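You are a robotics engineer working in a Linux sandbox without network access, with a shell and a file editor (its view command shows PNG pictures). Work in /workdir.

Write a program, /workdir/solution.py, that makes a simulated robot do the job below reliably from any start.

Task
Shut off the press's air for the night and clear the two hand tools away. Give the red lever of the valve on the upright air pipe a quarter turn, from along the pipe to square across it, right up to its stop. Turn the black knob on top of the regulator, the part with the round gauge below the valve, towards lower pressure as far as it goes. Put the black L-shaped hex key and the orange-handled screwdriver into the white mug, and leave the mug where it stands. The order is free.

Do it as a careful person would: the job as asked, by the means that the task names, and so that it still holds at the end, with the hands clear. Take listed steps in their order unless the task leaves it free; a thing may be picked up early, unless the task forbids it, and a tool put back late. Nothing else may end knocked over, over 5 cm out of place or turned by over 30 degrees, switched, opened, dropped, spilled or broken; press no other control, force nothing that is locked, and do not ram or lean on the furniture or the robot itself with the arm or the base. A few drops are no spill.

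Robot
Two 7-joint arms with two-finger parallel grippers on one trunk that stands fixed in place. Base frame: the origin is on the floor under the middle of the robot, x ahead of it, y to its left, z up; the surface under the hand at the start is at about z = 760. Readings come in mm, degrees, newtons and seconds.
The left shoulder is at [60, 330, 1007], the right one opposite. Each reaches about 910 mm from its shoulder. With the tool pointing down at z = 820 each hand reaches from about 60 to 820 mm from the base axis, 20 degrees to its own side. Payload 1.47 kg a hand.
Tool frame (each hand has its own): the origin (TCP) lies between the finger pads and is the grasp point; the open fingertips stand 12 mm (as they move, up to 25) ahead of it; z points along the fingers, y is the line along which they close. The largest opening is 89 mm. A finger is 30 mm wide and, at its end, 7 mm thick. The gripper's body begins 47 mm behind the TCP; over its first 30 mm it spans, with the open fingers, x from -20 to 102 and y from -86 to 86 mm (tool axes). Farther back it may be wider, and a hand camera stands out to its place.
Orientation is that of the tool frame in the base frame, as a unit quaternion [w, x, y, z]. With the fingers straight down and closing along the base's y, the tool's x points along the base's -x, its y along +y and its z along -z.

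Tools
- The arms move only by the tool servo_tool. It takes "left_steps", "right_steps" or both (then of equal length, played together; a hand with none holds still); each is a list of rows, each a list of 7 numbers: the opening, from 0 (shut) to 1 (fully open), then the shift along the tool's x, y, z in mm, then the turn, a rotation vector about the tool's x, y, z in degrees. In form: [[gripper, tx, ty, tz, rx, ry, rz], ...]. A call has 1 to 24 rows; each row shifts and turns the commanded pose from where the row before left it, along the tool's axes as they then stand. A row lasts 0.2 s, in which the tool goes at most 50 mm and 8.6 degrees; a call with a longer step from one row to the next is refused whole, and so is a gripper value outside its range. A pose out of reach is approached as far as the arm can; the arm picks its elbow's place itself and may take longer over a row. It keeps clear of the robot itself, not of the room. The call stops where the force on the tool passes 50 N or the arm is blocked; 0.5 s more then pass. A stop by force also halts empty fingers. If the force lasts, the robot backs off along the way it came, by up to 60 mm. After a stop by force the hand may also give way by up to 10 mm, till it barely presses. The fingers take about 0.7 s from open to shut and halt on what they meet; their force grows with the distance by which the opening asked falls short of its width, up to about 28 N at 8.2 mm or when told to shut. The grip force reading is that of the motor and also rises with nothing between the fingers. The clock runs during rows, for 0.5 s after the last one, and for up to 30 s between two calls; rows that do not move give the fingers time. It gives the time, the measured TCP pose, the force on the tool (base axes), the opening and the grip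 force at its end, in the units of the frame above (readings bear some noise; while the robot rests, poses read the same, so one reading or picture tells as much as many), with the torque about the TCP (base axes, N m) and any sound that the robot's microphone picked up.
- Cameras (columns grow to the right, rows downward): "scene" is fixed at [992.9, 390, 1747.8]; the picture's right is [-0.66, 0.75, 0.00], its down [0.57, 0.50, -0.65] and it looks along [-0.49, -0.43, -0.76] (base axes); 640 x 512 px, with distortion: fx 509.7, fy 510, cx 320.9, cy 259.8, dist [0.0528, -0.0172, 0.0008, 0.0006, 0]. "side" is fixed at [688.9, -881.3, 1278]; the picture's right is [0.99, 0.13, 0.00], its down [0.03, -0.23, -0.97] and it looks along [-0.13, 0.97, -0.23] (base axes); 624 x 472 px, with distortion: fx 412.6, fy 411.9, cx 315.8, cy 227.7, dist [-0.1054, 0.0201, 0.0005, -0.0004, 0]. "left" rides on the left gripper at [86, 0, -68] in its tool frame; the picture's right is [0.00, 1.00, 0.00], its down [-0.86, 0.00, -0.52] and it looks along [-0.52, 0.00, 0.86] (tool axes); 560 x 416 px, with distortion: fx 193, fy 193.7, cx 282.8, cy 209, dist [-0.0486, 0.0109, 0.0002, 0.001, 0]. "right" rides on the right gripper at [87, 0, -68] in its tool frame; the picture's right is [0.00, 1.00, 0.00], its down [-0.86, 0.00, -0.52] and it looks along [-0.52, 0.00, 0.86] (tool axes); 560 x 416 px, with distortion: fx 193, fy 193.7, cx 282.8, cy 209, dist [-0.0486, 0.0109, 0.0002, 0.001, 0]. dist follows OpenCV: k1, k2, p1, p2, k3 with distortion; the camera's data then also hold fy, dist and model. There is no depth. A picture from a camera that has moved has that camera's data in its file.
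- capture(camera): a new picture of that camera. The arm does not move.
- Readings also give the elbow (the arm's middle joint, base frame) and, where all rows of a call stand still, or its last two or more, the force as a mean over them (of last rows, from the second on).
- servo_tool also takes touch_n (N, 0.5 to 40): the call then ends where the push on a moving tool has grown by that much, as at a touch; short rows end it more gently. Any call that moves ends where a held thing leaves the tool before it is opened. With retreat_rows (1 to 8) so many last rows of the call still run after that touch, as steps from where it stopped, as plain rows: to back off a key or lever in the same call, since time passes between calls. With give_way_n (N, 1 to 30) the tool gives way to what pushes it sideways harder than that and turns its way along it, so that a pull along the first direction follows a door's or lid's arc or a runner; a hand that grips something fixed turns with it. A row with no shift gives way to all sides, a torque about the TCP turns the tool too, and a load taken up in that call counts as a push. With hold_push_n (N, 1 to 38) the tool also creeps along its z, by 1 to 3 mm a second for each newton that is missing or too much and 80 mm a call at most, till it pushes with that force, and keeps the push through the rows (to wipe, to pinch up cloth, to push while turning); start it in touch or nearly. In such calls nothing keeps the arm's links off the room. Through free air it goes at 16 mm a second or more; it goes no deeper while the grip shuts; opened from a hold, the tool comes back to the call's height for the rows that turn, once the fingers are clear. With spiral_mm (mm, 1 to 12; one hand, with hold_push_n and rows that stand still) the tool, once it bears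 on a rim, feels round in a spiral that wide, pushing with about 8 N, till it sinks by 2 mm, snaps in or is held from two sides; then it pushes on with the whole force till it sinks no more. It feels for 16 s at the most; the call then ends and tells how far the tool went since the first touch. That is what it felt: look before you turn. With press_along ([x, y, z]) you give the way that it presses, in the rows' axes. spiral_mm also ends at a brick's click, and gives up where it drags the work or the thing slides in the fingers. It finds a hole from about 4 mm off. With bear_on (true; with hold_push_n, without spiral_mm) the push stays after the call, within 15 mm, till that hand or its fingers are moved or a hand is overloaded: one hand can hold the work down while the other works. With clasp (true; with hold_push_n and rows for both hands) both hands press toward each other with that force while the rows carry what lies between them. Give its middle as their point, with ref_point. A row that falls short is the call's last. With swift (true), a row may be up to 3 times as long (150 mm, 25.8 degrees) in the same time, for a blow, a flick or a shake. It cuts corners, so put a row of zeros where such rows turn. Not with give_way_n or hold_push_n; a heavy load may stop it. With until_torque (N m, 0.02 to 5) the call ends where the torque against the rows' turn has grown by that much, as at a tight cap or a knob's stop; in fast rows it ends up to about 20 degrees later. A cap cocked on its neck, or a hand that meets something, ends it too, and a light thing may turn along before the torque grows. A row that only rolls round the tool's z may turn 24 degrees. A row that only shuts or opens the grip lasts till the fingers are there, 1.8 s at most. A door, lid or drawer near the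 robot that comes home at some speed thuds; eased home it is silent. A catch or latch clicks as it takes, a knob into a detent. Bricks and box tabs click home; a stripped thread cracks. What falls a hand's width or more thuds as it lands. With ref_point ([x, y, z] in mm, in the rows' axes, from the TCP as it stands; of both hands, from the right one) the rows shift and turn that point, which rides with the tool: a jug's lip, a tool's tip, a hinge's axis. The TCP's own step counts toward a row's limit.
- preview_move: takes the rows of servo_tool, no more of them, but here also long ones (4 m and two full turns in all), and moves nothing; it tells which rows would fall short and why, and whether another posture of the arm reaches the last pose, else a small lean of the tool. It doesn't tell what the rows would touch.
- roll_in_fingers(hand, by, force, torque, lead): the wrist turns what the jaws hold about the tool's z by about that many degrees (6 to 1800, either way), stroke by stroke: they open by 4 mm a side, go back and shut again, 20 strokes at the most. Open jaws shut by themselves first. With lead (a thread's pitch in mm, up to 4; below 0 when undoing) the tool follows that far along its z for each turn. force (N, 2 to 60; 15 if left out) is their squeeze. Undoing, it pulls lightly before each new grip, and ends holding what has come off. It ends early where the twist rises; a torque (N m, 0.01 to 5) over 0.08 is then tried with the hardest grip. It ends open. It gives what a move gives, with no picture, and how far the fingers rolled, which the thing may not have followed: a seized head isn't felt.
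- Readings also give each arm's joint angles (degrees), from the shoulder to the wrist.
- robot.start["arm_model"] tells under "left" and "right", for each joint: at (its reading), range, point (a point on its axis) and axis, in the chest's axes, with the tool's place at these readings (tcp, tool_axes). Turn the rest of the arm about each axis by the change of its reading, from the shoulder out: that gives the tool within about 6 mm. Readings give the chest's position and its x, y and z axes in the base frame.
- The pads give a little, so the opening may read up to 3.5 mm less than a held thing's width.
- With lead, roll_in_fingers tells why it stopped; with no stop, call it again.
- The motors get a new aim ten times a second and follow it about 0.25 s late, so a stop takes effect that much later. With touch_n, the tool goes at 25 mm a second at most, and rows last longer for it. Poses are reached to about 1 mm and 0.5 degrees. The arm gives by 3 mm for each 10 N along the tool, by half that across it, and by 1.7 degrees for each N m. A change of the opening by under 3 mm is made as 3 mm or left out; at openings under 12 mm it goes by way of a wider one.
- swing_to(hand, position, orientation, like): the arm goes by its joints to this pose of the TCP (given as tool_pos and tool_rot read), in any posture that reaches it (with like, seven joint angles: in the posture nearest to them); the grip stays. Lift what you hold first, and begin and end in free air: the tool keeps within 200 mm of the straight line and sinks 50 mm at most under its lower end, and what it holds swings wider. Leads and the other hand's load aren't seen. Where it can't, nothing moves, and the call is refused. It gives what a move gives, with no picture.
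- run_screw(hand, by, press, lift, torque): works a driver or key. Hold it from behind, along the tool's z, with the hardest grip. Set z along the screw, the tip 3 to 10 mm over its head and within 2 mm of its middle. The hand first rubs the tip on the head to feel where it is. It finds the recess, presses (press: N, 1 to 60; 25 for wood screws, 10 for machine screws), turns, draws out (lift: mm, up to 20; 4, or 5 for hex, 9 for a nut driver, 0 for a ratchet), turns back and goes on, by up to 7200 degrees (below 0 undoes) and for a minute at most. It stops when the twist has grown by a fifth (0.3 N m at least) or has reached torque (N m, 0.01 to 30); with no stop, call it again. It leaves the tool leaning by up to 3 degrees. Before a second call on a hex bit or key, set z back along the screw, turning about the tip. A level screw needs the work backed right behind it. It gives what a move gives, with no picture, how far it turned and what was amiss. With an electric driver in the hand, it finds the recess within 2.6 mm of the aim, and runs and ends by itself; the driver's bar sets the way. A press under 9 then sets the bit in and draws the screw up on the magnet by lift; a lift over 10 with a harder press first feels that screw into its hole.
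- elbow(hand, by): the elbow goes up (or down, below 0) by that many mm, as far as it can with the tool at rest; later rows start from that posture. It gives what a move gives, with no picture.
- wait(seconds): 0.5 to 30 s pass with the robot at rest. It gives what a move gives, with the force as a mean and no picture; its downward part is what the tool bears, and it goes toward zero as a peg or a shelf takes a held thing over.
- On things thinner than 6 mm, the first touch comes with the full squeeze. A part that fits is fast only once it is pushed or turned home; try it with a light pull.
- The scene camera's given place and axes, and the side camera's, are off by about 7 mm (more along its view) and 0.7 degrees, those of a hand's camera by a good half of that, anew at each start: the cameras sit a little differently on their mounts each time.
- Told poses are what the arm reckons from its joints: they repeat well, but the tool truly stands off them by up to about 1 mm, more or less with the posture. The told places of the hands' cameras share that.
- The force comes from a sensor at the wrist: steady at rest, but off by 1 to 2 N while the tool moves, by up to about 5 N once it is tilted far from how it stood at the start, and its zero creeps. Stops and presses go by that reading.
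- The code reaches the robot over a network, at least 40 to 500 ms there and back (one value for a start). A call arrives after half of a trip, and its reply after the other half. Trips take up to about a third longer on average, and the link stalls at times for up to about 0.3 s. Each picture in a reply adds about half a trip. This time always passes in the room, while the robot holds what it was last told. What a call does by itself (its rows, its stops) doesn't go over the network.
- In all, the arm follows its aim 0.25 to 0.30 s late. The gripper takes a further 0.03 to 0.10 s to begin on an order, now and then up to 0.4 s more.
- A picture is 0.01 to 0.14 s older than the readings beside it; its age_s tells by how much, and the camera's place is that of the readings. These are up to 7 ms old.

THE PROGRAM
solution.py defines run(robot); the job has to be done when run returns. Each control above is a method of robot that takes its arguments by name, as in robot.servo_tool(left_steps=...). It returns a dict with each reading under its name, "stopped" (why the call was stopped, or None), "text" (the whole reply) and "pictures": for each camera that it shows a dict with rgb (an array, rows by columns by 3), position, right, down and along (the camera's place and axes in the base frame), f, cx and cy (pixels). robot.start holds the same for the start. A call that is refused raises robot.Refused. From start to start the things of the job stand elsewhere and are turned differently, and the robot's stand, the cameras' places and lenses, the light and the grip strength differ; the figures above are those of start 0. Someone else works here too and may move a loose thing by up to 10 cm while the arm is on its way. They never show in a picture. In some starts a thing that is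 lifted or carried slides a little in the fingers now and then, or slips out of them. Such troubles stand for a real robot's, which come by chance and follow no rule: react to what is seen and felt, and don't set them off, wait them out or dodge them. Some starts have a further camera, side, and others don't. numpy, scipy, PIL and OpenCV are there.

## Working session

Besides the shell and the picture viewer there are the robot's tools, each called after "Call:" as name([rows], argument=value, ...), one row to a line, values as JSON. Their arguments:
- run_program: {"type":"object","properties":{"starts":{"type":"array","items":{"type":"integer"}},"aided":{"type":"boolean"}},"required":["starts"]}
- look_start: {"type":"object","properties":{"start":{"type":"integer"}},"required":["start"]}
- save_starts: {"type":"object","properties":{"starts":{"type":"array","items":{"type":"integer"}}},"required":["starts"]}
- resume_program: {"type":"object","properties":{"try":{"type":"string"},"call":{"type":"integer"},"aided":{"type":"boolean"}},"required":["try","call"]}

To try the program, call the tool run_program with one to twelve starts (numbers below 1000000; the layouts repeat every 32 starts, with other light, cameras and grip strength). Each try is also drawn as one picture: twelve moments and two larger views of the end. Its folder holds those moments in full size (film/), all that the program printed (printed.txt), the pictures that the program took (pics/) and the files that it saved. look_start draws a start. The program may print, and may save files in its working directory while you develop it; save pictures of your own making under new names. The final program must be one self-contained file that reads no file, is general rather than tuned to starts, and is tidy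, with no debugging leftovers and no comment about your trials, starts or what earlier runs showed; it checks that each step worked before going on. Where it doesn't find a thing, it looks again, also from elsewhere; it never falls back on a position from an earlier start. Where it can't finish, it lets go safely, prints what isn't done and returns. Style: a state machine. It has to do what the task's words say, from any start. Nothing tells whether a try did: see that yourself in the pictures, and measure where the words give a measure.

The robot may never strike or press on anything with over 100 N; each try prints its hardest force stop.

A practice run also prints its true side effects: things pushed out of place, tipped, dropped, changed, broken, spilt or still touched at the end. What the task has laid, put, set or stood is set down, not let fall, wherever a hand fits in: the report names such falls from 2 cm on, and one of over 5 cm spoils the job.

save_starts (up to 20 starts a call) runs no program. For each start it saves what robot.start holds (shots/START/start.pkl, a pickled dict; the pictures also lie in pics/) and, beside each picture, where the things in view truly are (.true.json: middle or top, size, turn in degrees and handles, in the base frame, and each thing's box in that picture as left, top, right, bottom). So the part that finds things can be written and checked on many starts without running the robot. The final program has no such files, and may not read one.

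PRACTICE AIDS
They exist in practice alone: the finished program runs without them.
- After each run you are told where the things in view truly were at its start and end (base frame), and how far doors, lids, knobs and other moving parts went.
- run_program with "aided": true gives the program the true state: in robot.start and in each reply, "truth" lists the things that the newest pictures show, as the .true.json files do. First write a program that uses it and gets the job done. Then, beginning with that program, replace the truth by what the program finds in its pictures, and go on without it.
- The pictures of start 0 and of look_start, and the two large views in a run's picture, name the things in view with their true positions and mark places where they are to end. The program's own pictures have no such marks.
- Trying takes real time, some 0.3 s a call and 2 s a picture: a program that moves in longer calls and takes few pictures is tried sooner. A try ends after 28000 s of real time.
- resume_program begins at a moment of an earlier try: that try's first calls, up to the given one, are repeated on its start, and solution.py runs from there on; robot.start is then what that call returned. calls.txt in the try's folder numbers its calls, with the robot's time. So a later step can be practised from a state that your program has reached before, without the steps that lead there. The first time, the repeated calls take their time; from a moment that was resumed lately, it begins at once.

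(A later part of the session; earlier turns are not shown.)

```bash
cd /workdir; cat src/a_head.py src/b_arm.py src/c_world.py src/d_plan.py
```

```text
"""Shut off the press's air and put the hex key and the screwdriver into the mug.

Lengths are in mm and angles in degrees, in the base frame unless said otherwise.
A pose is a pair (point, rotation matrix).
"""
import itertools
from collections import Counter
from dataclasses import dataclass, field, replace

import cv2
import numpy as np
from scipy import ndimage
from scipy.spatial.transform import Rotation

X, Y, Z = np.eye(3)
HANDS = ("left", "right")
BENCH = 760.0            # height of the bench top
WIDEST = 89.0            # largest opening of the fingers

# The air fitting, in its own frame: origin on the floor under the pipe, x from the
# lever towards the pipe, y away from the regulator.
PIVOT = np.array([-29.0, 0.0, 1125.0])
SLEEVE = (32.0, 101.0)   # the lever's red sleeve, from the pivot
SLEEVE_HALF = (4.0, 9.0)
KNOB = np.array([0.0, -95.0, 956.0])
KNOB_RADIUS, KNOB_HEIGHT, KNOB_TRAVEL = 16.5, 30.0, 320.0
DIAL = np.array([-42.0, -95.0, 931.0])
DIAL_RADIUS = 21.5
NEEDLE_AT_ZERO = 132.0   # from straight up, towards y
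BENCH_FRONT, BENCH_SIDE = -635.0, 153.0

MUG_INNER, MUG_OUTER = 36.0, 39.5
MUG_FLOOR, MUG_RIM = BENCH + 8, BENCH + 95


class Setback(Exception):
    """A step did not work out; the state machine decides what to try next."""


# ---------------------------------------------------------------- geometry

def unit(v):
    v = np.asarray(v, float)
    return v / np.maximum(np.linalg.norm(v, axis=-1, keepdims=True), 1e-12)


def turn(axis, degrees):
    return Rotation.from_rotvec(unit(axis) * np.radians(degrees)).as_matrix()


def heading(degrees):
    angle = np.radians(degrees)
    return np.stack([np.cos(angle), np.sin(angle), np.zeros_like(angle)], -1)


def bearing(v):
    return np.degrees(np.arctan2(v[1], v[0]))


def span(a, b):
    """The distance between points, seen from above."""
    return np.linalg.norm(a[..., :2] - b[..., :2], axis=-1)


def wrap(degrees):
    return (degrees + 180) % 360 - 180


def axes(z, x):
    """The rotation with this z axis, and its x axis as near to x as can be."""
    z = unit(z)
    x = unit(x - z * (x @ z))
    return np.column_stack([x, np.cross(z, x), z])


def aimed(yaw, pitch):
    """The tool pointing towards yaw and down by pitch, with its camera on top."""
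    return turn(Z, yaw) @ turn(Y, pitch) @ axes(X, Z)


def rotvec(R):
    return Rotation.from_matrix(R).as_rotvec()


def into(pose, points):
    return (np.asarray(points, float) - pose[0]) @ pose[1]


def out_of(pose, points):
    return np.asarray(points, float) @ pose[1].T + pose[0]


def shifted(pose, by):
    return pose[0] + by, pose[1]


def backed(pose, by):
    return shifted(pose, -by * pose[1][:, 2])


def chain(first, last, count):
    return np.linspace(np.array(first, float), np.array(last, float), count)


# ---------------------------------------------------------------- the robot's shape

# Balls that wrap the left arm stretched upward: link, place from the shoulder, radius.
LINK_BALLS = np.array([
    (1, 0, -78, 0, 52), (1, 0, -78, 55, 50), (1, 0, -75, 110, 52), (1, 0, -35, 130, 50),
    (1, 0, 0, 150, 48), (1, 0, 0, 195, 48), (2, 0, 0, 230, 47), (2, 25, -15, 270, 50),
    (2, 52, -28, 293, 52), (3, 52, 30, 293, 48), (3, 52, 70, 293, 47), (3, 15, 65, 340, 47),
    (3, -25, 45, 375, 47), (3, -25, 0, 385, 50), (3, -25, 0, 430, 47), (4, -25, 0, 475, 47),
    (4, -25, 25, 515, 38), (4, -25, 55, 555, 33), (4, -25, 65, 595, 32), (4, -25, 55, 635, 42),
    (5, -25, -15, 635, 47), (5, -25, 20, 635, 45), (5, -65, -10, 640, 50), (5, -101, 0, 620, 42),
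    (5, -101, 0, 665, 45), (5, -101, 0, 705, 40)], float)
UPPER_ARM = int(np.sum(LINK_BALLS[:, 0] <= 2))
PALM_BALLS = np.array(
    [(x, y, -53, 8) for x in (-15, 15) for y in (-42, -21, 0, 21, 42)]
    + [(0, y, -69, 25) for y in (-28, 0, 28)]
    + [(0, y, -97, 31) for y in (-22, 22)] + [(0, y, -126, 37) for y in (-14, 14)]
    + [(0, 0, -155, 40), (-42, 0, -99, 28), (58, 0, -105, 14), (90, 0, -80, 25)], float)
CAMERA_AT = np.array([86.5, 0.0, -68.0])
CAMERA_TILT = 31.2


def tip_reach(width):
    """How far the fingertips stand ahead of the TCP; they swing on a parallel linkage."""
    return np.sqrt(55.0 ** 2 - (width / 2 - 9) ** 2) - 30.0


def finger_balls(width):
    tip, inner = tip_reach(width), width / 2
    one = [(x, inner + 3.5, tip - 3.5, 3.5) for x in (-11.5, 0, 11.5)]
    one += [(x, inner + 6, tip - back, 6) for x in (-9, 9) for back in (14, 24, 34)]
    one += [(x, inner + 10, tip - 46, 11) for x in (-4, 4)]
    one += chain((0, inner + 20, tip - 48, 8), (0, 47 + 0.35 * width, -40 - 0.3 * width, 8), 3).tolist()
    one = np.array(one)
    return np.vstack([one, one * (1, -1, 1, 1)])


def tip_corners(width):
    return np.array([(x, y, tip_reach(width)) for x in (-15, 15) for y in (-width / 2 - 7, width / 2 + 7)])


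class Arm:
    """Kinematics of one arm, for many postures at once."""

    def __init__(self, start, hand):
        model = start["arm_model"][hand]
        chest = (np.array(start["chest position"]), np.array(start["chest axes"]).T)
        self.limits = np.array(model["range"], float)
        self.mirror = 1.0 if hand == "left" else -1.0
        self._describe(out_of(chest, model["point"]), unit(model["axis"]) @ chest[1].T,
                       out_of(chest, model["tcp"]), chest[1] @ np.array(model["tool_axes"]).T)
        tcp, R, points, lines, _ = self.forward(-np.array([model["at"]]))
        self._describe(points[0], lines[0], tcp[0], Rotation.from_matrix(R[0]).as_matrix())
        self.shoulder = self.points[0]
        self.link_points = self.shoulder + LINK_BALLS[:, 1:4] * (1, self.mirror, 1)
        self.parked = np.array([-35.0, -25.0, 0.0, 80.0, 0.0, 122.0, 0.0])

    def _describe(self, points, lines, tcp, R):
        self.points, self.lines, self.tcp, self.tool = points, lines, tcp, R
        self.skew = np.array([np.cross(np.eye(3), line) for line in lines])

    def forward(self, q):
        """The tool's pose, each joint's place and axis, and each link's displacement."""
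        sin, cos = np.sin(np.radians(q))[..., None, None], np.cos(np.radians(q))[..., None, None]
        R, t = np.broadcast_to(np.eye(3), (len(q), 3, 3)), np.zeros((len(q), 3))
        points, lines, links = [], [], []
        for i, (point, line, skew) in enumerate(zip(self.points, self.lines, self.skew)):
            points.append(R @ point + t)
            lines.append(R @ line)
            R = R @ (np.eye(3) + sin[:, i] * skew + (1 - cos[:, i]) * (skew @ skew))
            t = points[-1] - R @ point
            links.append((t, R))
        return R @ self.tcp + t, R @ self.tool, np.stack(points, 1), np.stack(lines, 1), links

    def pose(self, q):
        tcp, R = self.forward(np.array([q], float))[:2]
        return tcp[0], R[0]

    def settle(self, q, points, turns, rounds, damping):
        """Least joint motion towards the poses, as the servo does it; also what is still missing."""
        for left in range(rounds, -1, -1):
            tcp, R, places, lines, _ = self.forward(q)
            E = turns @ R.transpose(0, 2, 1)
            sine = np.stack([E[:, 2, 1] - E[:, 1, 2], E[:, 0, 2] - E[:, 2, 0], E[:, 1, 0] - E[:, 0, 1]], 1) / 2
            angle = np.arctan2(np.linalg.norm(sine, axis=1), (np.trace(E, axis1=1, axis2=2) - 1) / 2)
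            error = np.hstack([(points - tcp) / 200, unit(sine) * angle[:, None]])
            if not left:
                return q, 200 * np.linalg.norm(error, axis=1)
            Jt = np.concatenate([np.cross(lines, tcp[:, None] - places) / 200, lines], 2)
            J = Jt.transpose(0, 2, 1)
            step = (Jt @ np.linalg.solve(J @ Jt + damping * np.eye(6), error[..., None]))[..., 0]
            step *= np.minimum(1, 0.5 / (np.abs(step).max(1, keepdims=True) + 1e-9))
            q = np.clip(q + np.degrees(step), self.limits[:, 0], self.limits[:, 1])

    def reaches(self, points, turns):
        """Whether the wrist can be near enough to the shoulder for these poses."""
        offset = points - 247 * turns[..., 2] - self.shoulder
        along = (offset * turns[..., 2]).sum(-1)
        return np.hypot(along, np.sqrt((offset ** 2).sum(-1) - along ** 2) - 76) < 650

    def easy(self, q):
        """Whether the postures keep away from the joints' ends and from the stretched elbow."""
        low = np.maximum(self.limits[:, 0] + 14, (-161, -100, -161, 27, -161, -80, -161))
        high = np.minimum(self.limits[:, 1] - 14, (161, 100, 161, 158, 161, 150, 161))
        return np.all((q >= low) & (q <= high), axis=-1)

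    def guesses(self, points, rng):
        """Random elbow-up postures that face the points."""
        count = len(points)
        offset = points - self.shoulder
        swivel = rng.normal(0, 30, count)
        facing = -self.mirror * np.degrees(np.arctan2(offset[:, 1], offset[:, 0]))
        return np.column_stack([facing - swivel, rng.uniform(5, 55, count), swivel, rng.uniform(60, 110, count),
                                rng.uniform(-130, 130, count), rng.uniform(-40, 90, count),
                                rng.uniform(-130, 130, count)])

    def balls(self, q, in_tool):
        """Centres of the balls of the links, followed by those that ride with the tool."""
        tcp, R, _, _, links = self.forward(q)
        centres = [links[int(k)][1] @ point + links[int(k)][0] for k, point in zip(LINK_BALLS[:, 0], self.link_points)]
        return np.concatenate([np.stack(centres, 1), in_tool @ R.transpose(0, 2, 1) + tcp[:, None]], 1)

    def apart(self, a, b):
        """The farthest that any part from the elbow on lies from itself in two postures."""
        centres = self.balls(np.array([a, b], float), PALM_BALLS[:, :3])[:, UPPER_ARM:]
        return np.linalg.norm(centres[0] - centres[1], axis=1).max()


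# ---------------------------------------------------------------- things and obstacles

@dataclass
class HandTool:
    """A tool's shape in its own frame; x runs towards the end that goes into the mug first."""
    name: str
    balls: np.ndarray        # centre and radius of balls that wrap it
    height: float            # of its origin over the bench as it lies
    droop: float             # of its x axis as it lies
    foot: np.ndarray         # middle of the end that goes in first
    thickness: float         # where it is held
    opening: float           # of the fingers before they take it
    release: float           # of the fingers to let it go
    tip_clearance: float     # of the fingers over the bench as they take it


KEY = HandTool("hex key", np.vstack([chain((-45, 0, 0, 2.8), (45, 0, 0, 2.8), 13),
                                     chain((45, 8, 0, 2.8), (45, 31, 0, 2.8), 4)]),
               2.5, 0.0, np.array([47.5, 8.0, 0.0]), 5.0, 24.0, 13.0, 0.0)
DRIVER = HandTool("screwdriver", np.vstack([chain((86, 0, 0, 17), (53, 0, 0, 16.5), 4),
                                            chain((38, 0, 0, 15), (9, 0, 0, 12), 3),
                                            chain((-8, 0, 0, 3), (-99, 0, 0, 3), 10)]),
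                  11.0, -4.2, np.array([102.0, 0.0, 0.0]), 25.0, 44.0, 42.0, 1.5)
SHAFT = replace(DRIVER, thickness=6.0, opening=26.0, release=26.0, tip_clearance=0.0)
RAISED_KEY = replace(KEY, opening=20.0, tip_clearance=3.0)
TOOLS = {tool.name: tool for tool in (KEY, DRIVER)}
PROPPED = 6.0                        # the least slope of a key that the fingers can reach round
KEY_BEND, KEY_PROP = 45.0, -8.0      # along the key: its short arm, and where it is laid on the screwdriver's shaft


def lying(tool, x, y, yaw, flipped=False):
    return np.array([x, y, BENCH + tool.height]), turn(Z, yaw) @ turn(Y, tool.droop) @ turn(X, 180 * flipped)


def tilted(key, degrees):
    """The key with its long arm raised about the short one."""
    bend, R = out_of(key, KEY_BEND * X), turn(np.cross(Z, key[1][:, 0]), degrees) @ key[1]
    return bend - KEY_BEND * R[:, 0], R


def crossing(key, driver):
    """How far along the key and along the screwdriver their axes cross, seen from above."""
    lines = np.column_stack([key[1][:2, 0], -driver[1][:2, 0]])
    return np.linalg.lstsq(lines, (driver[0] - key[0])[:2], rcond=None)[0]


def propped_slope(driver, along_key, along_driver):
    """The slope of a key whose long arm lies on the screwdriver's shaft."""
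    rise = out_of(driver, along_driver * X)[2] + 5.5 - BENCH - KEY.height
    return np.degrees(np.arcsin(rise / (KEY_BEND - along_key)))


def load_of(tool, pose):
    return np.column_stack([out_of(pose, tool.balls[:, :3]), tool.balls[:, 3]])


def slope(key):
    return np.degrees(np.arcsin(-key[1][2, 0]))


def standing(x, y, yaw):
    return np.array([x, y, 0.0]), turn(Z, yaw)


def box(pose, low, high):
    middle, half = (np.array(high) + low) / 2, (np.array(high) - low) / 2

    def distance(points):
        over = np.abs(into(pose, points) - middle) - half
        return np.linalg.norm(np.maximum(over, 0), axis=-1) + np.minimum(over.max(-1), 0)
    return distance


def tube(centre, outer, bottom, top, inner=None):
    inner = -outer if inner is None else inner

    def distance(points):
        radius = np.hypot(points[..., 0] - centre[0], points[..., 1] - centre[1])
        aside = np.maximum(radius - outer, inner - radius)
        beyond = np.maximum(points[..., 2] - top, bottom - points[..., 2])
        return np.hypot(np.maximum(aside, 0), np.maximum(beyond, 0)) + np.minimum(np.maximum(aside, beyond), 0)
    return distance


def heap(centres, radii):
    def distance(points):
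        square = (points ** 2).sum(-1)[..., None] - 2 * points @ centres.T + (centres ** 2).sum(-1)
        return (np.sqrt(np.maximum(square, 0)) - radii).min(-1)
    return distance


def lever_pose(fitting, angle):
    """The lever's frame: origin at the pivot, z along the lever."""
    return out_of(fitting, PIVOT), fitting[1] @ turn(-X, angle)


def fixed_equipment(fitting):
    """The air fitting and the equipment that it serves, by name."""
    def at(x, y):
        return out_of(fitting, (x, y, 0))
    bends = [(0, -125, 933), (-4, -172, 921), (-15, -198, 881), (-31, -224, 842), (-38, -256, 821), (-38, -300, 812)]
    hose = np.vstack([chain(a, b, 5) for a, b in zip(bends, bends[1:])])
    return [("pipe", tube(at(0, 0), 12.5, 920, 3000)),
            ("pipe", tube(at(0, 0), 20, 1088, 1160)),
            ("pipe", box(fitting, (-13, -75, 920), (13, 0, 946))),
            ("stand", box(fitting, (-33, -33, BENCH), (33, 33, BENCH + 7))),
            ("stand", box(fitting, (10, -20, BENCH), (24, 20, 1055))),
            ("stand", box(fitting, (-18, -21, 975), (24, 21, 995))),
            ("regulator", box(fitting, (-44, -118, 908), (23, -72, KNOB[2]))),
            ("regulator", tube(at(*KNOB[:2]), 18, 835, 910)),
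            ("knob", tube(at(*KNOB[:2]), KNOB_RADIUS, KNOB[2], KNOB[2] + KNOB_HEIGHT)),
            ("hose", heap(out_of(fitting, hose), 8.0)),
            ("press", box(fitting, (-72, -1400, 798), (15, -299, 836))),
            ("press", box(fitting, (-85, -1400, BENCH), (60, -375, 836))),
            ("press", box(fitting, (-65, -1400, BENCH), (15, -465, 885))),
            ("rods", box(fitting, (-245, -1100, BENCH), (-70, -376, 800))),
            ("rods", box(fitting, (-372, -1100, BENCH), (-245, -432, 800)))]


@dataclass
class World:
    """What has been seen so far."""
    fitting: tuple = None
    lever: float = 0.0
    mug: tuple = None                                # x towards its handle
    on_bench: dict = field(default_factory=dict)     # a tool's name: its pose
    in_mug: dict = field(default_factory=dict)       # a tool's name: where its foot and its top are from the mug's axis

    def obstacles(self):
        robot = standing(0, 0, 0)
        found = [("bench", lambda points: points[..., 2] - BENCH),
                 ("robot", tube((-30, 0), 55, 0, 1600)),
                 ("robot", box(robot, (-130, -170, 1470), (70, 170, 1700))),
                 ("robot", tube((60, 330), 62, 0, 1060)), ("robot", tube((60, -330), 62, 0, 1060))]
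        if self.fitting is None:
            found.append(("unseen", lambda points: 640 - points[..., 0]))
        else:
            found += fixed_equipment(self.fitting)
            found.append(("lever", box(lever_pose(self.fitting, self.lever), (-4, -9, -12), (4, 9, SLEEVE[1]))))
        if self.mug is None:
            found.append(("unseen", lambda points: points[..., 2] - MUG_RIM - 30))
        else:
            found.append(("mug", tube(self.mug[0], MUG_OUTER, BENCH, MUG_RIM, MUG_INNER)))
            found.append(("mug", box(self.mug, (MUG_OUTER, -14, BENCH + 20), (78, 14, MUG_RIM - 8))))
            if DRIVER.name in self.in_mug:
                found.append(("mug", tube(self.mug[0], 85, MUG_RIM, MUG_RIM + 115)))
        for name, pose in self.on_bench.items():
            balls = load_of(TOOLS[name], pose)
            found.append((name, heap(balls[:, :3], balls[:, 3] + 5)))
        return found


# ---------------------------------------------------------------- planning

ITSELF = ("robot", "other arm")      # the obstacles that are not part of the room


@dataclass
class Option:
    """One way to do a piece of work: the tool's poses, joined by straight moves."""
    poses: list
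    cost: float = 0.0
    load: np.ndarray = None      # balls of what is carried, in the tool's frame
    detail: object = None


@dataclass
class Leg:
    """What holds on the way to a pose."""
    width: float                 # of the fingers
    touches: tuple = ()          # what the fingers and their load may touch
    loaded: bool = False
    slack: float = 0.0           # taken off the usual clearances


@dataclass
class Work:
    """Options that share their legs."""
    options: list
    legs: list
    hardest: int = 0             # the pose that is hardest to reach


@dataclass
class Route:
    hand: str
    option: Option
    joints: np.ndarray           # the posture at each pose
    cost: float


class Planner:
    LINK_GAP, PALM_GAP, FINGER_GAP, SWING_GAP = 16.0, 7.0, 3.0, 22.0

    def __init__(self, start, world):
        self.arms = {hand: Arm(start, hand) for hand in HANDS}
        self.world = world
        self.whim = 0.0          # random cost given to each option, so that a failed way is not tried for ever
        self.rng = np.random.default_rng(1)

    def surroundings(self, hand, other_joints):
        other = self.arms[HANDS[hand == "left"]]
        in_tool = np.vstack([PALM_BALLS[-11:], (0, 55, -35, 40), (0, -55, -35, 40), (0, 0, -5, 40)])
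        centres = other.balls(np.array([other_joints], float), in_tool[:, :3])[0]
        radii = np.r_[LINK_BALLS[:, 4], in_tool[:, 3]] + 15
        return self.world.obstacles() + [("other arm", heap(centres, radii))]

    def room(self, hand, q, width, obstacles, touches=(), load=None, gap=None):
        """For each posture, by how much the nearest part keeps more than its clearance."""
        parts = [PALM_BALLS, finger_balls(width), np.zeros((0, 4)) if load is None else load]
        in_tool = np.vstack(parts)
        centres = self.arms[hand].balls(q, in_tool[:, :3])
        gaps = np.repeat([self.LINK_GAP, self.PALM_GAP, self.FINGER_GAP, self.FINGER_GAP],
                         [len(LINK_BALLS)] + [len(part) for part in parts])
        radii = np.r_[LINK_BALLS[:, 4], in_tool[:, 3]] + (gaps if gap is None else gap)
        least = np.full(len(q), np.inf)
        for name, distance in obstacles:
            some = slice(UPPER_ARM if name == "robot" else 0,
                         len(LINK_BALLS) + len(PALM_BALLS) if name in touches else None)
            least = np.minimum(least, (distance(centres[:, some]) - radii[some]).min(1))
        return least

    def trace(self, arm, q, first, last):
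        """The postures that straight moves lead through, and which of the moves can be made."""
        shift = last[0] - first[0]
        spin = rotvec(first[1].transpose(0, 2, 1) @ last[1])
        count = int(np.ceil(max(1, np.linalg.norm(shift, axis=1).max() / 22,
                                np.degrees(np.linalg.norm(spin, axis=1).max()) / 8)))
        postures, fine = [q], np.ones(len(q), bool)
        for part in np.arange(1, count + 1) / count:
            q, missing = arm.settle(q, first[0] + part * shift,
                                    first[1] @ Rotation.from_rotvec(part * spin).as_matrix(), 3, 1e-4)
            fine &= (missing < 1) & arm.easy(q) & (np.abs(q - postures[-1]).max(1) < 28)
            postures.append(q)
        return np.stack(postures, 1), fine

    def routes(self, hand, work, joints, from_here, tries):
        """The options that the arm can follow, cheapest first, with the postures of each leg."""
        arm, count = self.arms[hand], len(work.legs)
        points = np.reshape([[pose[0] for pose in option.poses] for option in work.options], (-1, count, 3))
        turns = np.reshape([[pose[1] for pose in option.poses] for option in work.options], (-1, count, 3, 3))
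        which = np.flatnonzero(arm.reaches(points, turns).all(1))
        if not len(which):
            return
        if from_here:
            q = np.tile(joints, (len(which), 1))
            order = [(k - 1, k) for k in range(count)]
            tcp, R = arm.pose(joints)
            points = np.concatenate([points, np.broadcast_to(tcp, (len(points), 1, 3))], 1)
            turns = np.concatenate([turns, np.broadcast_to(R, (len(points), 1, 3, 3))], 1)
            reached, legs = {-1: q}, {}
        else:
            which = np.repeat(which, tries)
            goal = points[which, work.hardest], turns[which, work.hardest]
            q, _ = arm.settle(arm.guesses(goal[0], self.rng), *goal, 22, 2e-2)
            q, missing = arm.settle(q, *goal, 8, 1e-4)
            fine = (missing < 0.5) & arm.easy(q)
            which, reached, legs = which[fine], {work.hardest: q[fine]}, {}
            order = [(k + 1, k) for k in range(work.hardest - 1, -1, -1)]
            order += [(k - 1, k) for k in range(work.hardest + 1, count)]
        for a, b in order:
            if not len(which):
                return
            leg, fine = self.trace(arm, reached[a], (points[which, a], turns[which, a]),
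                                   (points[which, b], turns[which, b]))
            reached[b], legs[max(a, b)] = leg[:, -1], leg
            which = which[fine]
            reached, legs = ({k: q[fine] for k, q in kept.items()} for kept in (reached, legs))
        if not len(which):
            return
        postures = np.stack([reached[k] for k in range(count)], 1)
        elbow = arm.forward(postures[:, work.hardest])[2][:, 3]
        cost = (np.array([option.cost + self.whim * self.rng.random() for option in work.options])[which]
                + sum(np.abs(np.diff(leg, axis=1)).max(2).sum(1) for leg in legs.values()) / 100
                + np.abs(postures[:, 0] - joints).max(1) / 150
                + np.maximum(0, 1250 - elbow[:, 2]) / 150
                + np.maximum(0, np.abs(postures[..., ::2]).max((1, 2)) - 120) / 30
                + np.maximum(0, 45 - postures[..., 3].min(1)) / 15)
        for i in np.argsort(cost):
            yield Route(hand, work.options[which[i]], postures[i], cost[i]), {k: leg[i] for k, leg in legs.items()}

    def plan(self, hand, work, joints, other_joints, from_here=False, tries=6, patience=1500):
        """The cheapest route that keeps clear of everything, or None."""
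        obstacles = self.surroundings(hand, other_joints)
        itself = [(name, distance) for name, distance in obstacles if name in ITSELF]
        best, cleared = None, 0
        for route, paths in itertools.islice(self.routes(hand, work, joints, from_here, tries), patience):
            if best and (route.cost > best.cost or cleared > 12):
                break
            least = np.inf
            if not from_here:
                least = self.swing_room(hand, route.joints[:1], work.legs[0].width, obstacles)[0]
            for k in sorted(paths, key=lambda k: abs(k - work.hardest)):
                if least < 0:
                    break
                leg = work.legs[k]
                load = route.option.load if leg.loaded else None
                least = min(least, self.room(hand, paths[k], leg.width, obstacles, leg.touches, load).min() + leg.slack)
            if least >= 0:
                cleared += 1
                cramped = -self.room(hand, route.joints[-1:], work.legs[-1].width, itself, gap=60)[0]
                route.cost += max(0, 8 - least) / 8 + max(0, cramped) / 15
                if best is None or route.cost < best.cost:
                    best = route
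        return best

    def swing_room(self, hand, q, width, obstacles):
        return self.room(hand, q, width, obstacles, gap=self.SWING_GAP)

    def lenient(self, hand, q, width, obstacles, gap):
        """The obstacles, each drawn back by as much as these postures already lack of that gap.

        The robot keeps clear of itself, so a way that begins or ends near it may come nearer still.
        """
        def drawn_back(name, distance):
            room = self.room(hand, q, width, [(name, distance)], gap=0).min()
            lack = gap + 1 - min(gap, room, room / 3 if name in ITSELF else gap)
            return name, lambda points: distance(points) + lack
        return [drawn_back(*obstacle) for obstacle in obstacles]

    def way_out(self, hand, q, width, other_joints):
        """Where a hand that is too near something in the room for a swing gets clear by a straight move, or None."""
        arm, obstacles = self.arms[hand], self.surroundings(hand, other_joints)
        in_room = [(name, distance) for name, distance in obstacles if name not in ITSELF]
        (point, R), room = arm.pose(q), self.swing_room(hand, q[None], width, in_room)[0]
        if room > -3:
            return None
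        ways = [unit(up * Z - back * R[:, 2]) for up, back in ((1, 1), (2, 1), (4, 1), (8, 1), (1, 2), (1, 0), (0, 1))]
        ends = point + np.array([length * way for length in (40, 80, 120, 160) for way in ways])
        postures, points, turns = (np.repeat([each], len(ends), axis=0) for each in (q, point, R))
        paths, fine = self.trace(arm, postures, (points, turns), (ends, turns))
        lenient = self.lenient(hand, q[None], width, obstacles, self.PALM_GAP)
        fine &= [self.room(hand, path, width, lenient, gap=self.PALM_GAP).min() >= 0 for path in paths]
        gains = fine * (np.minimum(self.swing_room(hand, paths[:, -1], width, in_room), 10) - room)
        return (ends[gains.argmax()], R) if gains.max() > 2 else None

    def swing_path(self, hand, first, last, width, other_joints):
        """Postures to swing through from the first to the last, or None.

        Paths grow from both ends through random postures till they meet, at first only through roomy ones.
        """
        arm, obstacles = self.arms[hand], self.surroundings(hand, other_joints)
        lenient = self.lenient(hand, np.array([first, last]), width, obstacles, self.SWING_GAP)

        def clear(a, b):
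            q = chain(a, b, int(np.abs(b - a).max() / 3) + 2)
            return all(self.swing_room(hand, part, width, lenient).min() >= 0 for part in (q[::6], q))

        def link(paths, via):
            nearest = sorted(paths[1:], key=lambda path: np.linalg.norm(path[-1] - via))[:2]
            return next((path + [via] for path in paths[:1] + nearest if clear(path[-1], via)), None)

        if clear(first, last):
            return [last]
        trees = [[first]], [[last]]
        for spread in (20, 12, 6, 12, 6, 20, 12):
            among, gap = (obstacles, 2 * self.SWING_GAP) if spread == 20 else (lenient, self.SWING_GAP)
            centres = [(first + last) / 2, arm.parked] * 2 + [first, last] * 2
            centres += [tree[k][-1] for tree in trees for k in self.rng.integers(len(tree), size=3)]
            vias = np.repeat(centres, 15, axis=0) + self.rng.normal(0, spread, (15 * len(centres), 7))
            vias = vias[arm.easy(vias) & (self.room(hand, vias, width, among, gap=gap) > 0)]
            for via in sorted(vias, key=lambda q: np.linalg.norm(q - first) + np.linalg.norm(q - last)):
                leaving, arriving = links = [link(tree, via) for tree in trees]
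                if leaving and arriving:
                    return leaving[1:] + arriving[-2::-1]
                for tree, path in zip(trees, links):
                    tree += [path] if path else []
        return None
```

```bash
cd /workdir; cat src/f_body.py src/g_sight.py
```

```text
# ---------------------------------------------------------------- moving

def other(hand):
    return HANDS[hand == "left"]


class Body:
    """The robot's moves and readings."""

    def __init__(self, robot, planner):
        self.robot, self.planner, self.reading = robot, planner, robot.start
        self.aim = {hand: self.pose(hand) for hand in HANDS}
        self.asked = {hand: self.width(hand) for hand in HANDS}

    def pose(self, hand):
        w, x, y, z = self.reading[f"{hand}_tool_rot"]
        return np.array(self.reading[f"{hand}_tool_pos"], float), Rotation.from_quat([x, y, z, w]).as_matrix()

    def joints(self, hand):
        return np.array(self.reading[f"{hand}_joint angles"], float)

    def width(self, hand):
        return self.reading[f"{hand}_width"]

    def servo(self, hand, steps, **stops):
        """Play rows of shifts and turns; gives the reason why they were stopped, or None."""
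        opening = float(np.clip(self.asked[hand] / WIDEST, 0, 1))
        rows = [[opening, *map(float, step)] for step in steps]
        try:
            self.reading = self.robot.servo_tool(**{f"{hand}_steps": rows}, **stops)
        except self.robot.Refused as refusal:
            raise Setback(f"a move was refused ({refusal})") from refusal
        if self.reading["stopped"]:
            self.aim[hand] = self.pose(hand)
        return self.reading["stopped"]

    def follow(self, hand, poses, pace=36.0, **stops):
        """Go straight from pose to pose, by pace mm a row at most; gives the reason of a stop, or None."""
        steps, (point, R) = [], self.aim[hand]
        for goal in poses:
            shift, spin = goal[0] - point, rotvec(R.T @ goal[1])
            count = int(np.ceil(max(1, np.linalg.norm(shift) / pace, np.degrees(np.linalg.norm(spin)) * 5 / pace)))
            for _ in range(count):
                step = [*(shift @ R / count), *np.degrees(spin / count)]
                point, R = point + shift / count, R @ Rotation.from_rotvec(spin / count).as_matrix()
                steps.append((step, (point, R)))
        for first in range(0, len(steps), 24):
            part = steps[first:first + 24]
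            self.aim[hand] = part[-1][1]
            stopped = self.servo(hand, [step for step, _ in part], **stops)
            if stopped:
                return stopped
        return None

    def go(self, hand, *poses, pace=36.0):
        """A move through free air, which has to arrive; what it misses by is made good once."""
        for way, tolerance in ((poses, 2.5), (poses[-1:], 7.0)):
            stopped = self.follow(hand, way, pace)
            if stopped:
                raise Setback(f"the {hand} hand was stopped on its way ({stopped})")
            point, R = self.pose(hand)
            if max(np.linalg.norm(point - way[-1][0]), 120 * np.linalg.norm(rotvec(R.T @ way[-1][1]))) < tolerance:
                return
            self.aim[hand] = point, R
        raise Setback(f"the {hand} hand fell short")

    def grip(self, hand, width):
        """Set the fingers' opening; gives the opening that they come to."""
        if abs(width - self.asked[hand]) > 0.5 or abs(width - self.width(hand)) > 3:
            self.asked[hand] = width
            self.servo(hand, [np.zeros(6)])
        return self.width(hand)

    def swing(self, hand, goal):
        """Go by the joints to a posture, in short hops along a path that keeps clear of the room."""
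        arm, rest = self.planner.arms[hand], (self.width(hand), self.joints(other(hand)))
        for _ in range(4):
            if arm.apart(self.joints(hand), goal) < 2:
                return
            in_the_clear = self.planner.way_out(hand, self.joints(hand), *rest)
            if in_the_clear:
                self.follow(hand, [in_the_clear], 25)
            path = self.planner.swing_path(hand, self.joints(hand), goal, *rest)
            if path and all(self.hop(hand, q) for q in self.hops(arm, self.joints(hand), path)):
                return
        raise Setback(f"the {hand} arm found no way to swing")

    def hops(self, arm, first, path):
        """Cut a path into short hops in which neither the tool dips nor a joint sinks much more than the tool."""
        for last in path:
            tcp, _, places, _, _ = arm.forward(chain(first, last, 9))
            dip = tcp[[0, -1], 2].min() - tcp[:, 2].min()
            sinking = (places[0, :, 2] - places[-1, :, 2]).max() - max(0, tcp[0, 2] - tcp[-1, 2])
            if np.abs(last - first).max() > 50 or dip > 20 or sinking > 45:
                yield from self.hops(arm, first, [(first + last) / 2, last])
            else:
                yield last
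            first = last

    def hop(self, hand, q):
        """One swing, or rows along the same path if it is refused; tells whether the arm came to that posture."""
        arm = self.planner.arms[hand]
        point, R = arm.pose(q)
        x, y, z, w = Rotation.from_matrix(R).as_quat().tolist()
        try:
            self.reading = self.robot.swing_to(hand=hand, position=point.tolist(), orientation=[w, x, y, z],
                                               like=q.tolist())
            self.aim[hand] = self.pose(hand) if self.reading["stopped"] else (point, R)
        except self.robot.Refused:
            self.follow(hand, [arm.pose(between) for between in chain(self.joints(hand), q, 7)[1:]])
        if self.reading["stopped"]:
            raise Setback(f"the {hand} arm was stopped in a swing ({self.reading['stopped']})")
        return arm.apart(self.joints(hand), q) < 60

    def park(self, hand):
        arm = self.planner.arms[hand]
        if arm.apart(self.joints(hand), arm.parked) > 60:
            self.swing(hand, arm.parked)

    def best_route(self, work):
        """The cheapest route of either hand, with the other one parked; work may depend on the hand."""
        routes = [self.planner.plan(hand, work(hand) if callable(work) else work, self.joints(hand),
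                                    self.planner.arms[other(hand)].parked) for hand in HANDS]
        return min(filter(None, routes), key=lambda route: route.cost, default=None)

    def begin(self, route, width):
        """Bring the route's hand to its first pose, and the other one out of the way."""
        self.park(other(route.hand))
        self.swing(route.hand, route.joints[0])
        self.grip(route.hand, width)

    def route_from_here(self, hand, work):
        return self.planner.plan(hand, work, self.joints(hand), self.joints(other(hand)), from_here=True)


# ---------------------------------------------------------------- outlines

# Weights for the logarithms of red, green and blue: how the inside of an edge differs from its outside.
DARK, PALE, GREY, BLACK, RUBBER = (-1.2, 0, 0), (0, 0, 1.2), (-1.5, 0, 1.5), (-1.7, 0, 1.1), (-1.5, 0, 0.7)
RED, BRASS, ORANGE = (1.5, -1.5, 0), (0.8, 0.8, -1.6), (1.5, 0, -1.5)


def edge(first, last, count, colour, out, radius=0.0, facing=(0, 0, 0)):
    """Bits of the outline of a line with that radius: place, tangent, outward side, seen from, colour, radius."""
    first, last = np.array(first, float), np.array(last, float)
    places = [first + (last - first) * (k + 0.5) / count for k in range(count)]
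    return np.array([[*place, *unit(last - first), *out, *facing, *colour, radius] for place in places])


def bar(first, last, count, colour, radius):
    """Both sides of a round bar."""
    return [edge(a, b, count, colour, (0, 0, 0), radius) for a, b in ((first, last), (last, first))]


def ring(centre, radius, count, colour, side=1, facing=0, frame=np.eye(3)):
    """A circle about the frame's z; with facing, only its near (1) or far (-1) part counts."""
    bits = []
    for yaw in np.arange(count) * 360 / count:
        out, along = frame @ heading(yaw), frame @ heading(yaw + 90)
        place = centre + radius * out
        bits.append(edge(place - along, place + along, 1, colour, side * out, facing=facing * out))
    return np.vstack(bits)


def mirrored(bits):
    return np.vstack([bits, bits * ((1, -1, 1) * 4 + (1, 1, 1, 1))])


class Outline:
    """The edges of a thing in its own frame, in parts that all have to show."""

    def __init__(self, *parts, seesaw=0.0):
        bits = np.vstack(parts).astype(np.float32)
        self.place, self.tangent, self.out, self.facing, self.colour = (bits[:, k:k + 3] for k in range(0, 15, 3))
        self.radius = bits[:, 15]
        self.parts = np.repeat(np.eye(len(parts), dtype=np.float32), [len(part) for part in parts], axis=0)
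        self.seesaw = seesaw      # when it slopes, it rests this far from its origin

    def poses(self, states):
        """The poses for rows of x, y, z, yaw, pitch and roll."""
        points = states[:, :3] + self.seesaw * np.abs(np.sin(np.radians(states[:, 4:5]))) * Z
        return points, Rotation.from_euler("ZYX", states[:, 3:], degrees=True).as_matrix()

    def pose(self, state):
        points, turns = self.poses(state[None])
        return points[0], turns[0]


HAND_OUTLINE = Outline(
    mirrored(edge((11, 44.4, 9.2), (-11, 44.4, 9.2), 7, DARK, Z)),
    mirrored(edge((-14, 44.4, 6), (-14, 44.4, -24), 7, DARK, -X)),
    mirrored(edge((14.5, 47, 10.1), (14.5, 50, 10.1), 3, DARK, Z)),
    mirrored(edge((14.5, 53.5, -6), (14.5, 53.7, -24), 7, DARK, Y)),
    mirrored(edge((11.4, 64.4, -40), (11.4, 71.4, -47), 7, DARK, Y)),
    edge((26.7, -25, -49.1), (26.7, 25, -49.1), 10, PALE, Z))
KEY_OUTLINE = Outline(
    *bar((-46, 0, 0), (-2, 0, 0), 5, BLACK, 2.9), *bar((-2, 0, 0), (40, 0, 0), 5, BLACK, 2.9),
    *bar((45, 7, 0), (45, 32, 0), 4, BLACK, 2.9), np.vstack(bar((-44, 0, 0), (44, 0, 0), 4, GREY, 2.9)),
    np.vstack([edge((-46, -1, 0), (-46, 1, 0), 2, BLACK, -X, 2), edge((44, 31.5, 0), (46, 31.5, 0), 2, BLACK, Y, 2)]),
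    seesaw=KEY_BEND)
DRIVER_GRIP = np.vstack(bar((29, 0, 0), (43, 0, 0), 2, RUBBER, 15) + bar((43, 0, 0), (83, 0, 0), 5, RUBBER, 16.2))
DRIVER_OUTLINE = Outline(
    DRIVER_GRIP, DRIVER_GRIP,
    np.vstack([edge((26.5, -7, 12.2), (26.5, 7, 12.2), 6, GREY, -X), edge((86, -9, 15), (86, 9, 15), 3, GREY, X)]),
    *bar((-8, 0, 0), (-98, 0, 0), 9, GREY, 3))
MUG_OUTLINE = Outline(
    ring(MUG_RIM * Z, MUG_OUTER + 0.5, 40, PALE, facing=-1),
    ring(MUG_RIM * Z, MUG_INNER - 0.5, 20, np.multiply(PALE, 2), side=-1))
HANDLE_OUTLINE = Outline(*bar((48, 0, 838), (72, 0, 832), 6, PALE, 7))
LEVER_OUTLINE = Outline(
    *(edge((0, 5.5 * side, SLEEVE[0] + 3), (0, 5.5 * side, SLEEVE[1] - 3), 9, RED, side * Y, 3.5) for side in (1, -1)),
    np.vstack([edge((0, -6, SLEEVE[0] + 3), (0, 6, SLEEVE[0] + 3), 3, RED, -Z, 3),
               edge((0, -6, SLEEVE[1] - 3), (0, 6, SLEEVE[1] - 3), 3, RED, Z, 3)]))
NEEDLE_OUTLINE = Outline(*bar((-1, 0, 3), (-1, 0, 18), 8, (0.8, -2, 0), 0.8))
BENCH_EDGE = edge((-620, BENCH_SIDE, BENCH), (-60, BENCH_SIDE, BENCH), 16, ORANGE, Y)


def fitting_outline(lever, *more):
    """The lever at that angle, the valve's body, the dial and the knob."""
    R, sleeve = turn(-X, lever), LEVER_OUTLINE
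    return Outline(
        np.column_stack([sleeve.place @ R.T + PIVOT, sleeve.tangent @ R.T, sleeve.out @ R.T, sleeve.facing,
                         sleeve.colour, sleeve.radius]),
        np.vstack(bar((0, 0, 1094), (0, 0, 1118), 4, BRASS, 15)),
        ring(DIAL, DIAL_RADIUS, 20, PALE, frame=axes(X, Z)),
        np.vstack([*bar(KNOB + 4 * Z, KNOB + 26 * Z, 4, DARK, KNOB_RADIUS),
                   ring(KNOB, KNOB_RADIUS, 12, DARK, facing=1)]), *more)


# ---------------------------------------------------------------- matching outlines to pictures

# What an open hand hides from its own camera, in the tool's frame; this is the left half.
OWN_HAND = np.array([(20, 0, -45), (20, 33, -45), (-17, 48, -32), (-17, 42, -25), (-17, 42, 14), (17, 42, 14),
                     (17, 54, 14), (17, 60, -22), (17, 76, -32), (17, 100, -62), (30, 110, -95), (50, 0, -95)], float)


class View:
    """A picture and its camera; a hand's camera comes with the tool's pose."""

    def __init__(self, picture, tool=None):
        self.picture, self.tool = picture, tool
        self.told = np.array(picture["position"], float)
        self.eye = self.told
        self.R = np.array([picture["right"], picture["down"], picture["along"]], float).T
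        rgb = cv2.GaussianBlur(np.asarray(picture["rgb"], np.float32), (0, 0), 0.6)
        self.image = np.dstack([np.log(rgb + 10), np.ones(rgb.shape[:2], np.float32)])

    def mount(self, offset):
        """Take the camera as standing this far from its told place in the tool's frame, and blank out the hand."""
        self.eye = self.told + self.tool[1] @ offset
        corners = np.vstack([OWN_HAND, OWN_HAND[::-1] * (1, -1, 1)])
        border = np.vstack([chain(a, b, 6) for a, b in zip(corners, corners[1:])])
        pixels = self.pixels((out_of(self.tool, border) - self.eye) @ self.R)
        clear = np.ones(self.image.shape[:2], np.float32)
        cv2.fillPoly(clear, [np.round(pixels).astype(np.int32)], 0)
        self.image[..., 3] = clear

    def pixels(self, seen):
        """Pixels of points in the camera's frame."""
        k1, k2, p1, p2, k3 = self.picture.get("dist", (0,) * 5)
        depth = np.maximum(seen[..., 2], 1e-3)
        x, y = np.clip(seen[..., 0] / depth, -3, 3), np.clip(seen[..., 1] / depth, -3, 3)
        square = x * x + y * y
        scale = 1 + square * (k1 + square * (k2 + square * k3))
        u = x * scale + 2 * p1 * x * y + p2 * (square + 2 * x * x)
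        v = y * scale + p1 * (square + 2 * y * y) + 2 * p2 * x * y
        focal = self.picture["f"]
        u, v = focal * u + self.picture["cx"], self.picture.get("fy", focal) * v + self.picture["cy"]
        return np.stack([u, v], -1) - 0.5

    def colours(self, seen):
        """The logarithms of the colours at a table of points in the camera's frame, and whether each shows."""
        found = cv2.remap(self.image, self.pixels(seen).astype(np.float32), None, cv2.INTER_LINEAR)
        return found[..., :3], (found[..., 3] > 0.99) & (seen[..., 2] > 20)

    def colours_at(self, points):
        return self.colours((points - self.eye) @ self.R)

    def contrast(self, outline, states, slack, gain):
        """For each state and bit of the outline: how well the edge shows, and whether it is in sight."""
        points, turns = outline.poses(states)
        to_camera = (turns.transpose(0, 2, 1) @ self.R).astype(np.float32)
        ray = outline.place - ((self.eye - points)[:, None] @ turns).astype(np.float32)
        normal = np.cross(outline.tangent, ray)
        normal /= np.sqrt((normal ** 2).sum(-1, keepdims=True)) + 1e-6
        normal *= np.where((normal * outline.out).sum(-1, keepdims=True) < 0, np.float32(-1), np.float32(1))
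        seen, normal = ray @ to_camera, normal @ to_camera
        step = np.float32(slack / self.picture["f"]) * np.abs(seen[..., 2])
        inward = np.where(outline.radius > 0, np.maximum(outline.radius - step, 0), -step)
        inside, shown_in = self.colours(seen + inward[..., None] * normal)
        outside, shown_out = self.colours(seen + (outline.radius + step)[..., None] * normal)
        shown = shown_in & shown_out & ((ray * outline.facing).sum(-1) <= 0)
        return np.tanh(gain * ((inside - outside) * outline.colour).sum(-1)) * shown, shown


def match(views, outline, states, slack=1.5, strict=0.0):
    """How well an outline shows in each state, up to 1; a strict match minds the worst part more than the contrast."""
    scores = []
    for first in range(0, len(states), 4000):
        some = states[first:first + 4000]
        contrast, shown = map(sum, zip(*(view.contrast(outline, some, slack, 0.7 + 3 * strict) for view in views)))
        counts = np.maximum(shown.astype(np.float32) @ outline.parts, 0.5 * outline.parts.sum(0))
        parts = contrast @ outline.parts / counts
        scores.append((1 - strict) * parts.mean(1) + strict * parts.min(1))
    return np.concatenate(scores)


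def refine(views, outline, state, spread, rounds=8):
    """The best state near this one, by ever closer random trials; also how well it matches."""
    rng = np.random.default_rng(0)
    for shrink in 0.65 ** np.arange(rounds):
        trials = np.vstack([state, state + rng.normal(size=(250, 6)) * spread * shrink])
        scores = match(views, outline, trials, 1 + 2 * shrink)
        state = trials[np.argsort(-scores)[:1 if shrink > 0.5 else 6]].mean(0)
    return state, match(views, outline, state[None], 2.5, 0.5)[0]


def search(view, outline, states, spread, last=None, keep=6):
    """The best of many rough states and the last known one once they are refined, and how well it matches."""
    found = [] if last is None else [refine([view], outline, last, spread)]
    scores = match([view], outline, states, 3.5, 0.25) if len(states) else []
    while len(found) < keep and np.max(scores, initial=0) > 0.1:
        best = states[np.argmax(scores)]
        found.append(refine([view], outline, best, spread))
        apart = np.abs(states - best)
        scores = np.where((apart[:, :2].max(1) < 14) & (np.abs(wrap(apart[:, 3:])).max(1) < 25), 0, scores)
    return max(found, key=lambda pair: pair[1], default=(None, 0.0))


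def camera_offset(views):
    """How far a hand's camera stands from its told place, going by the outline of the open fingers."""
    blank = [View(dict(view.picture, position=into(view.tool, view.told), right=view.R[:, 0] @ view.tool[1],
                       down=view.R[:, 1] @ view.tool[1], along=view.R[:, 2] @ view.tool[1])) for view in views]
    shifts = np.array([(*shift, 0, 0, 0) for shift in itertools.product(np.arange(-13.5, 14, 1.5), repeat=3)])
    best = shifts[match(blank, HAND_OUTLINE, shifts, 4).argmax()]
    return -refine(blank, HAND_OUTLINE, best, (2, 2, 2, 0, 0, 0))[0][:3]
```

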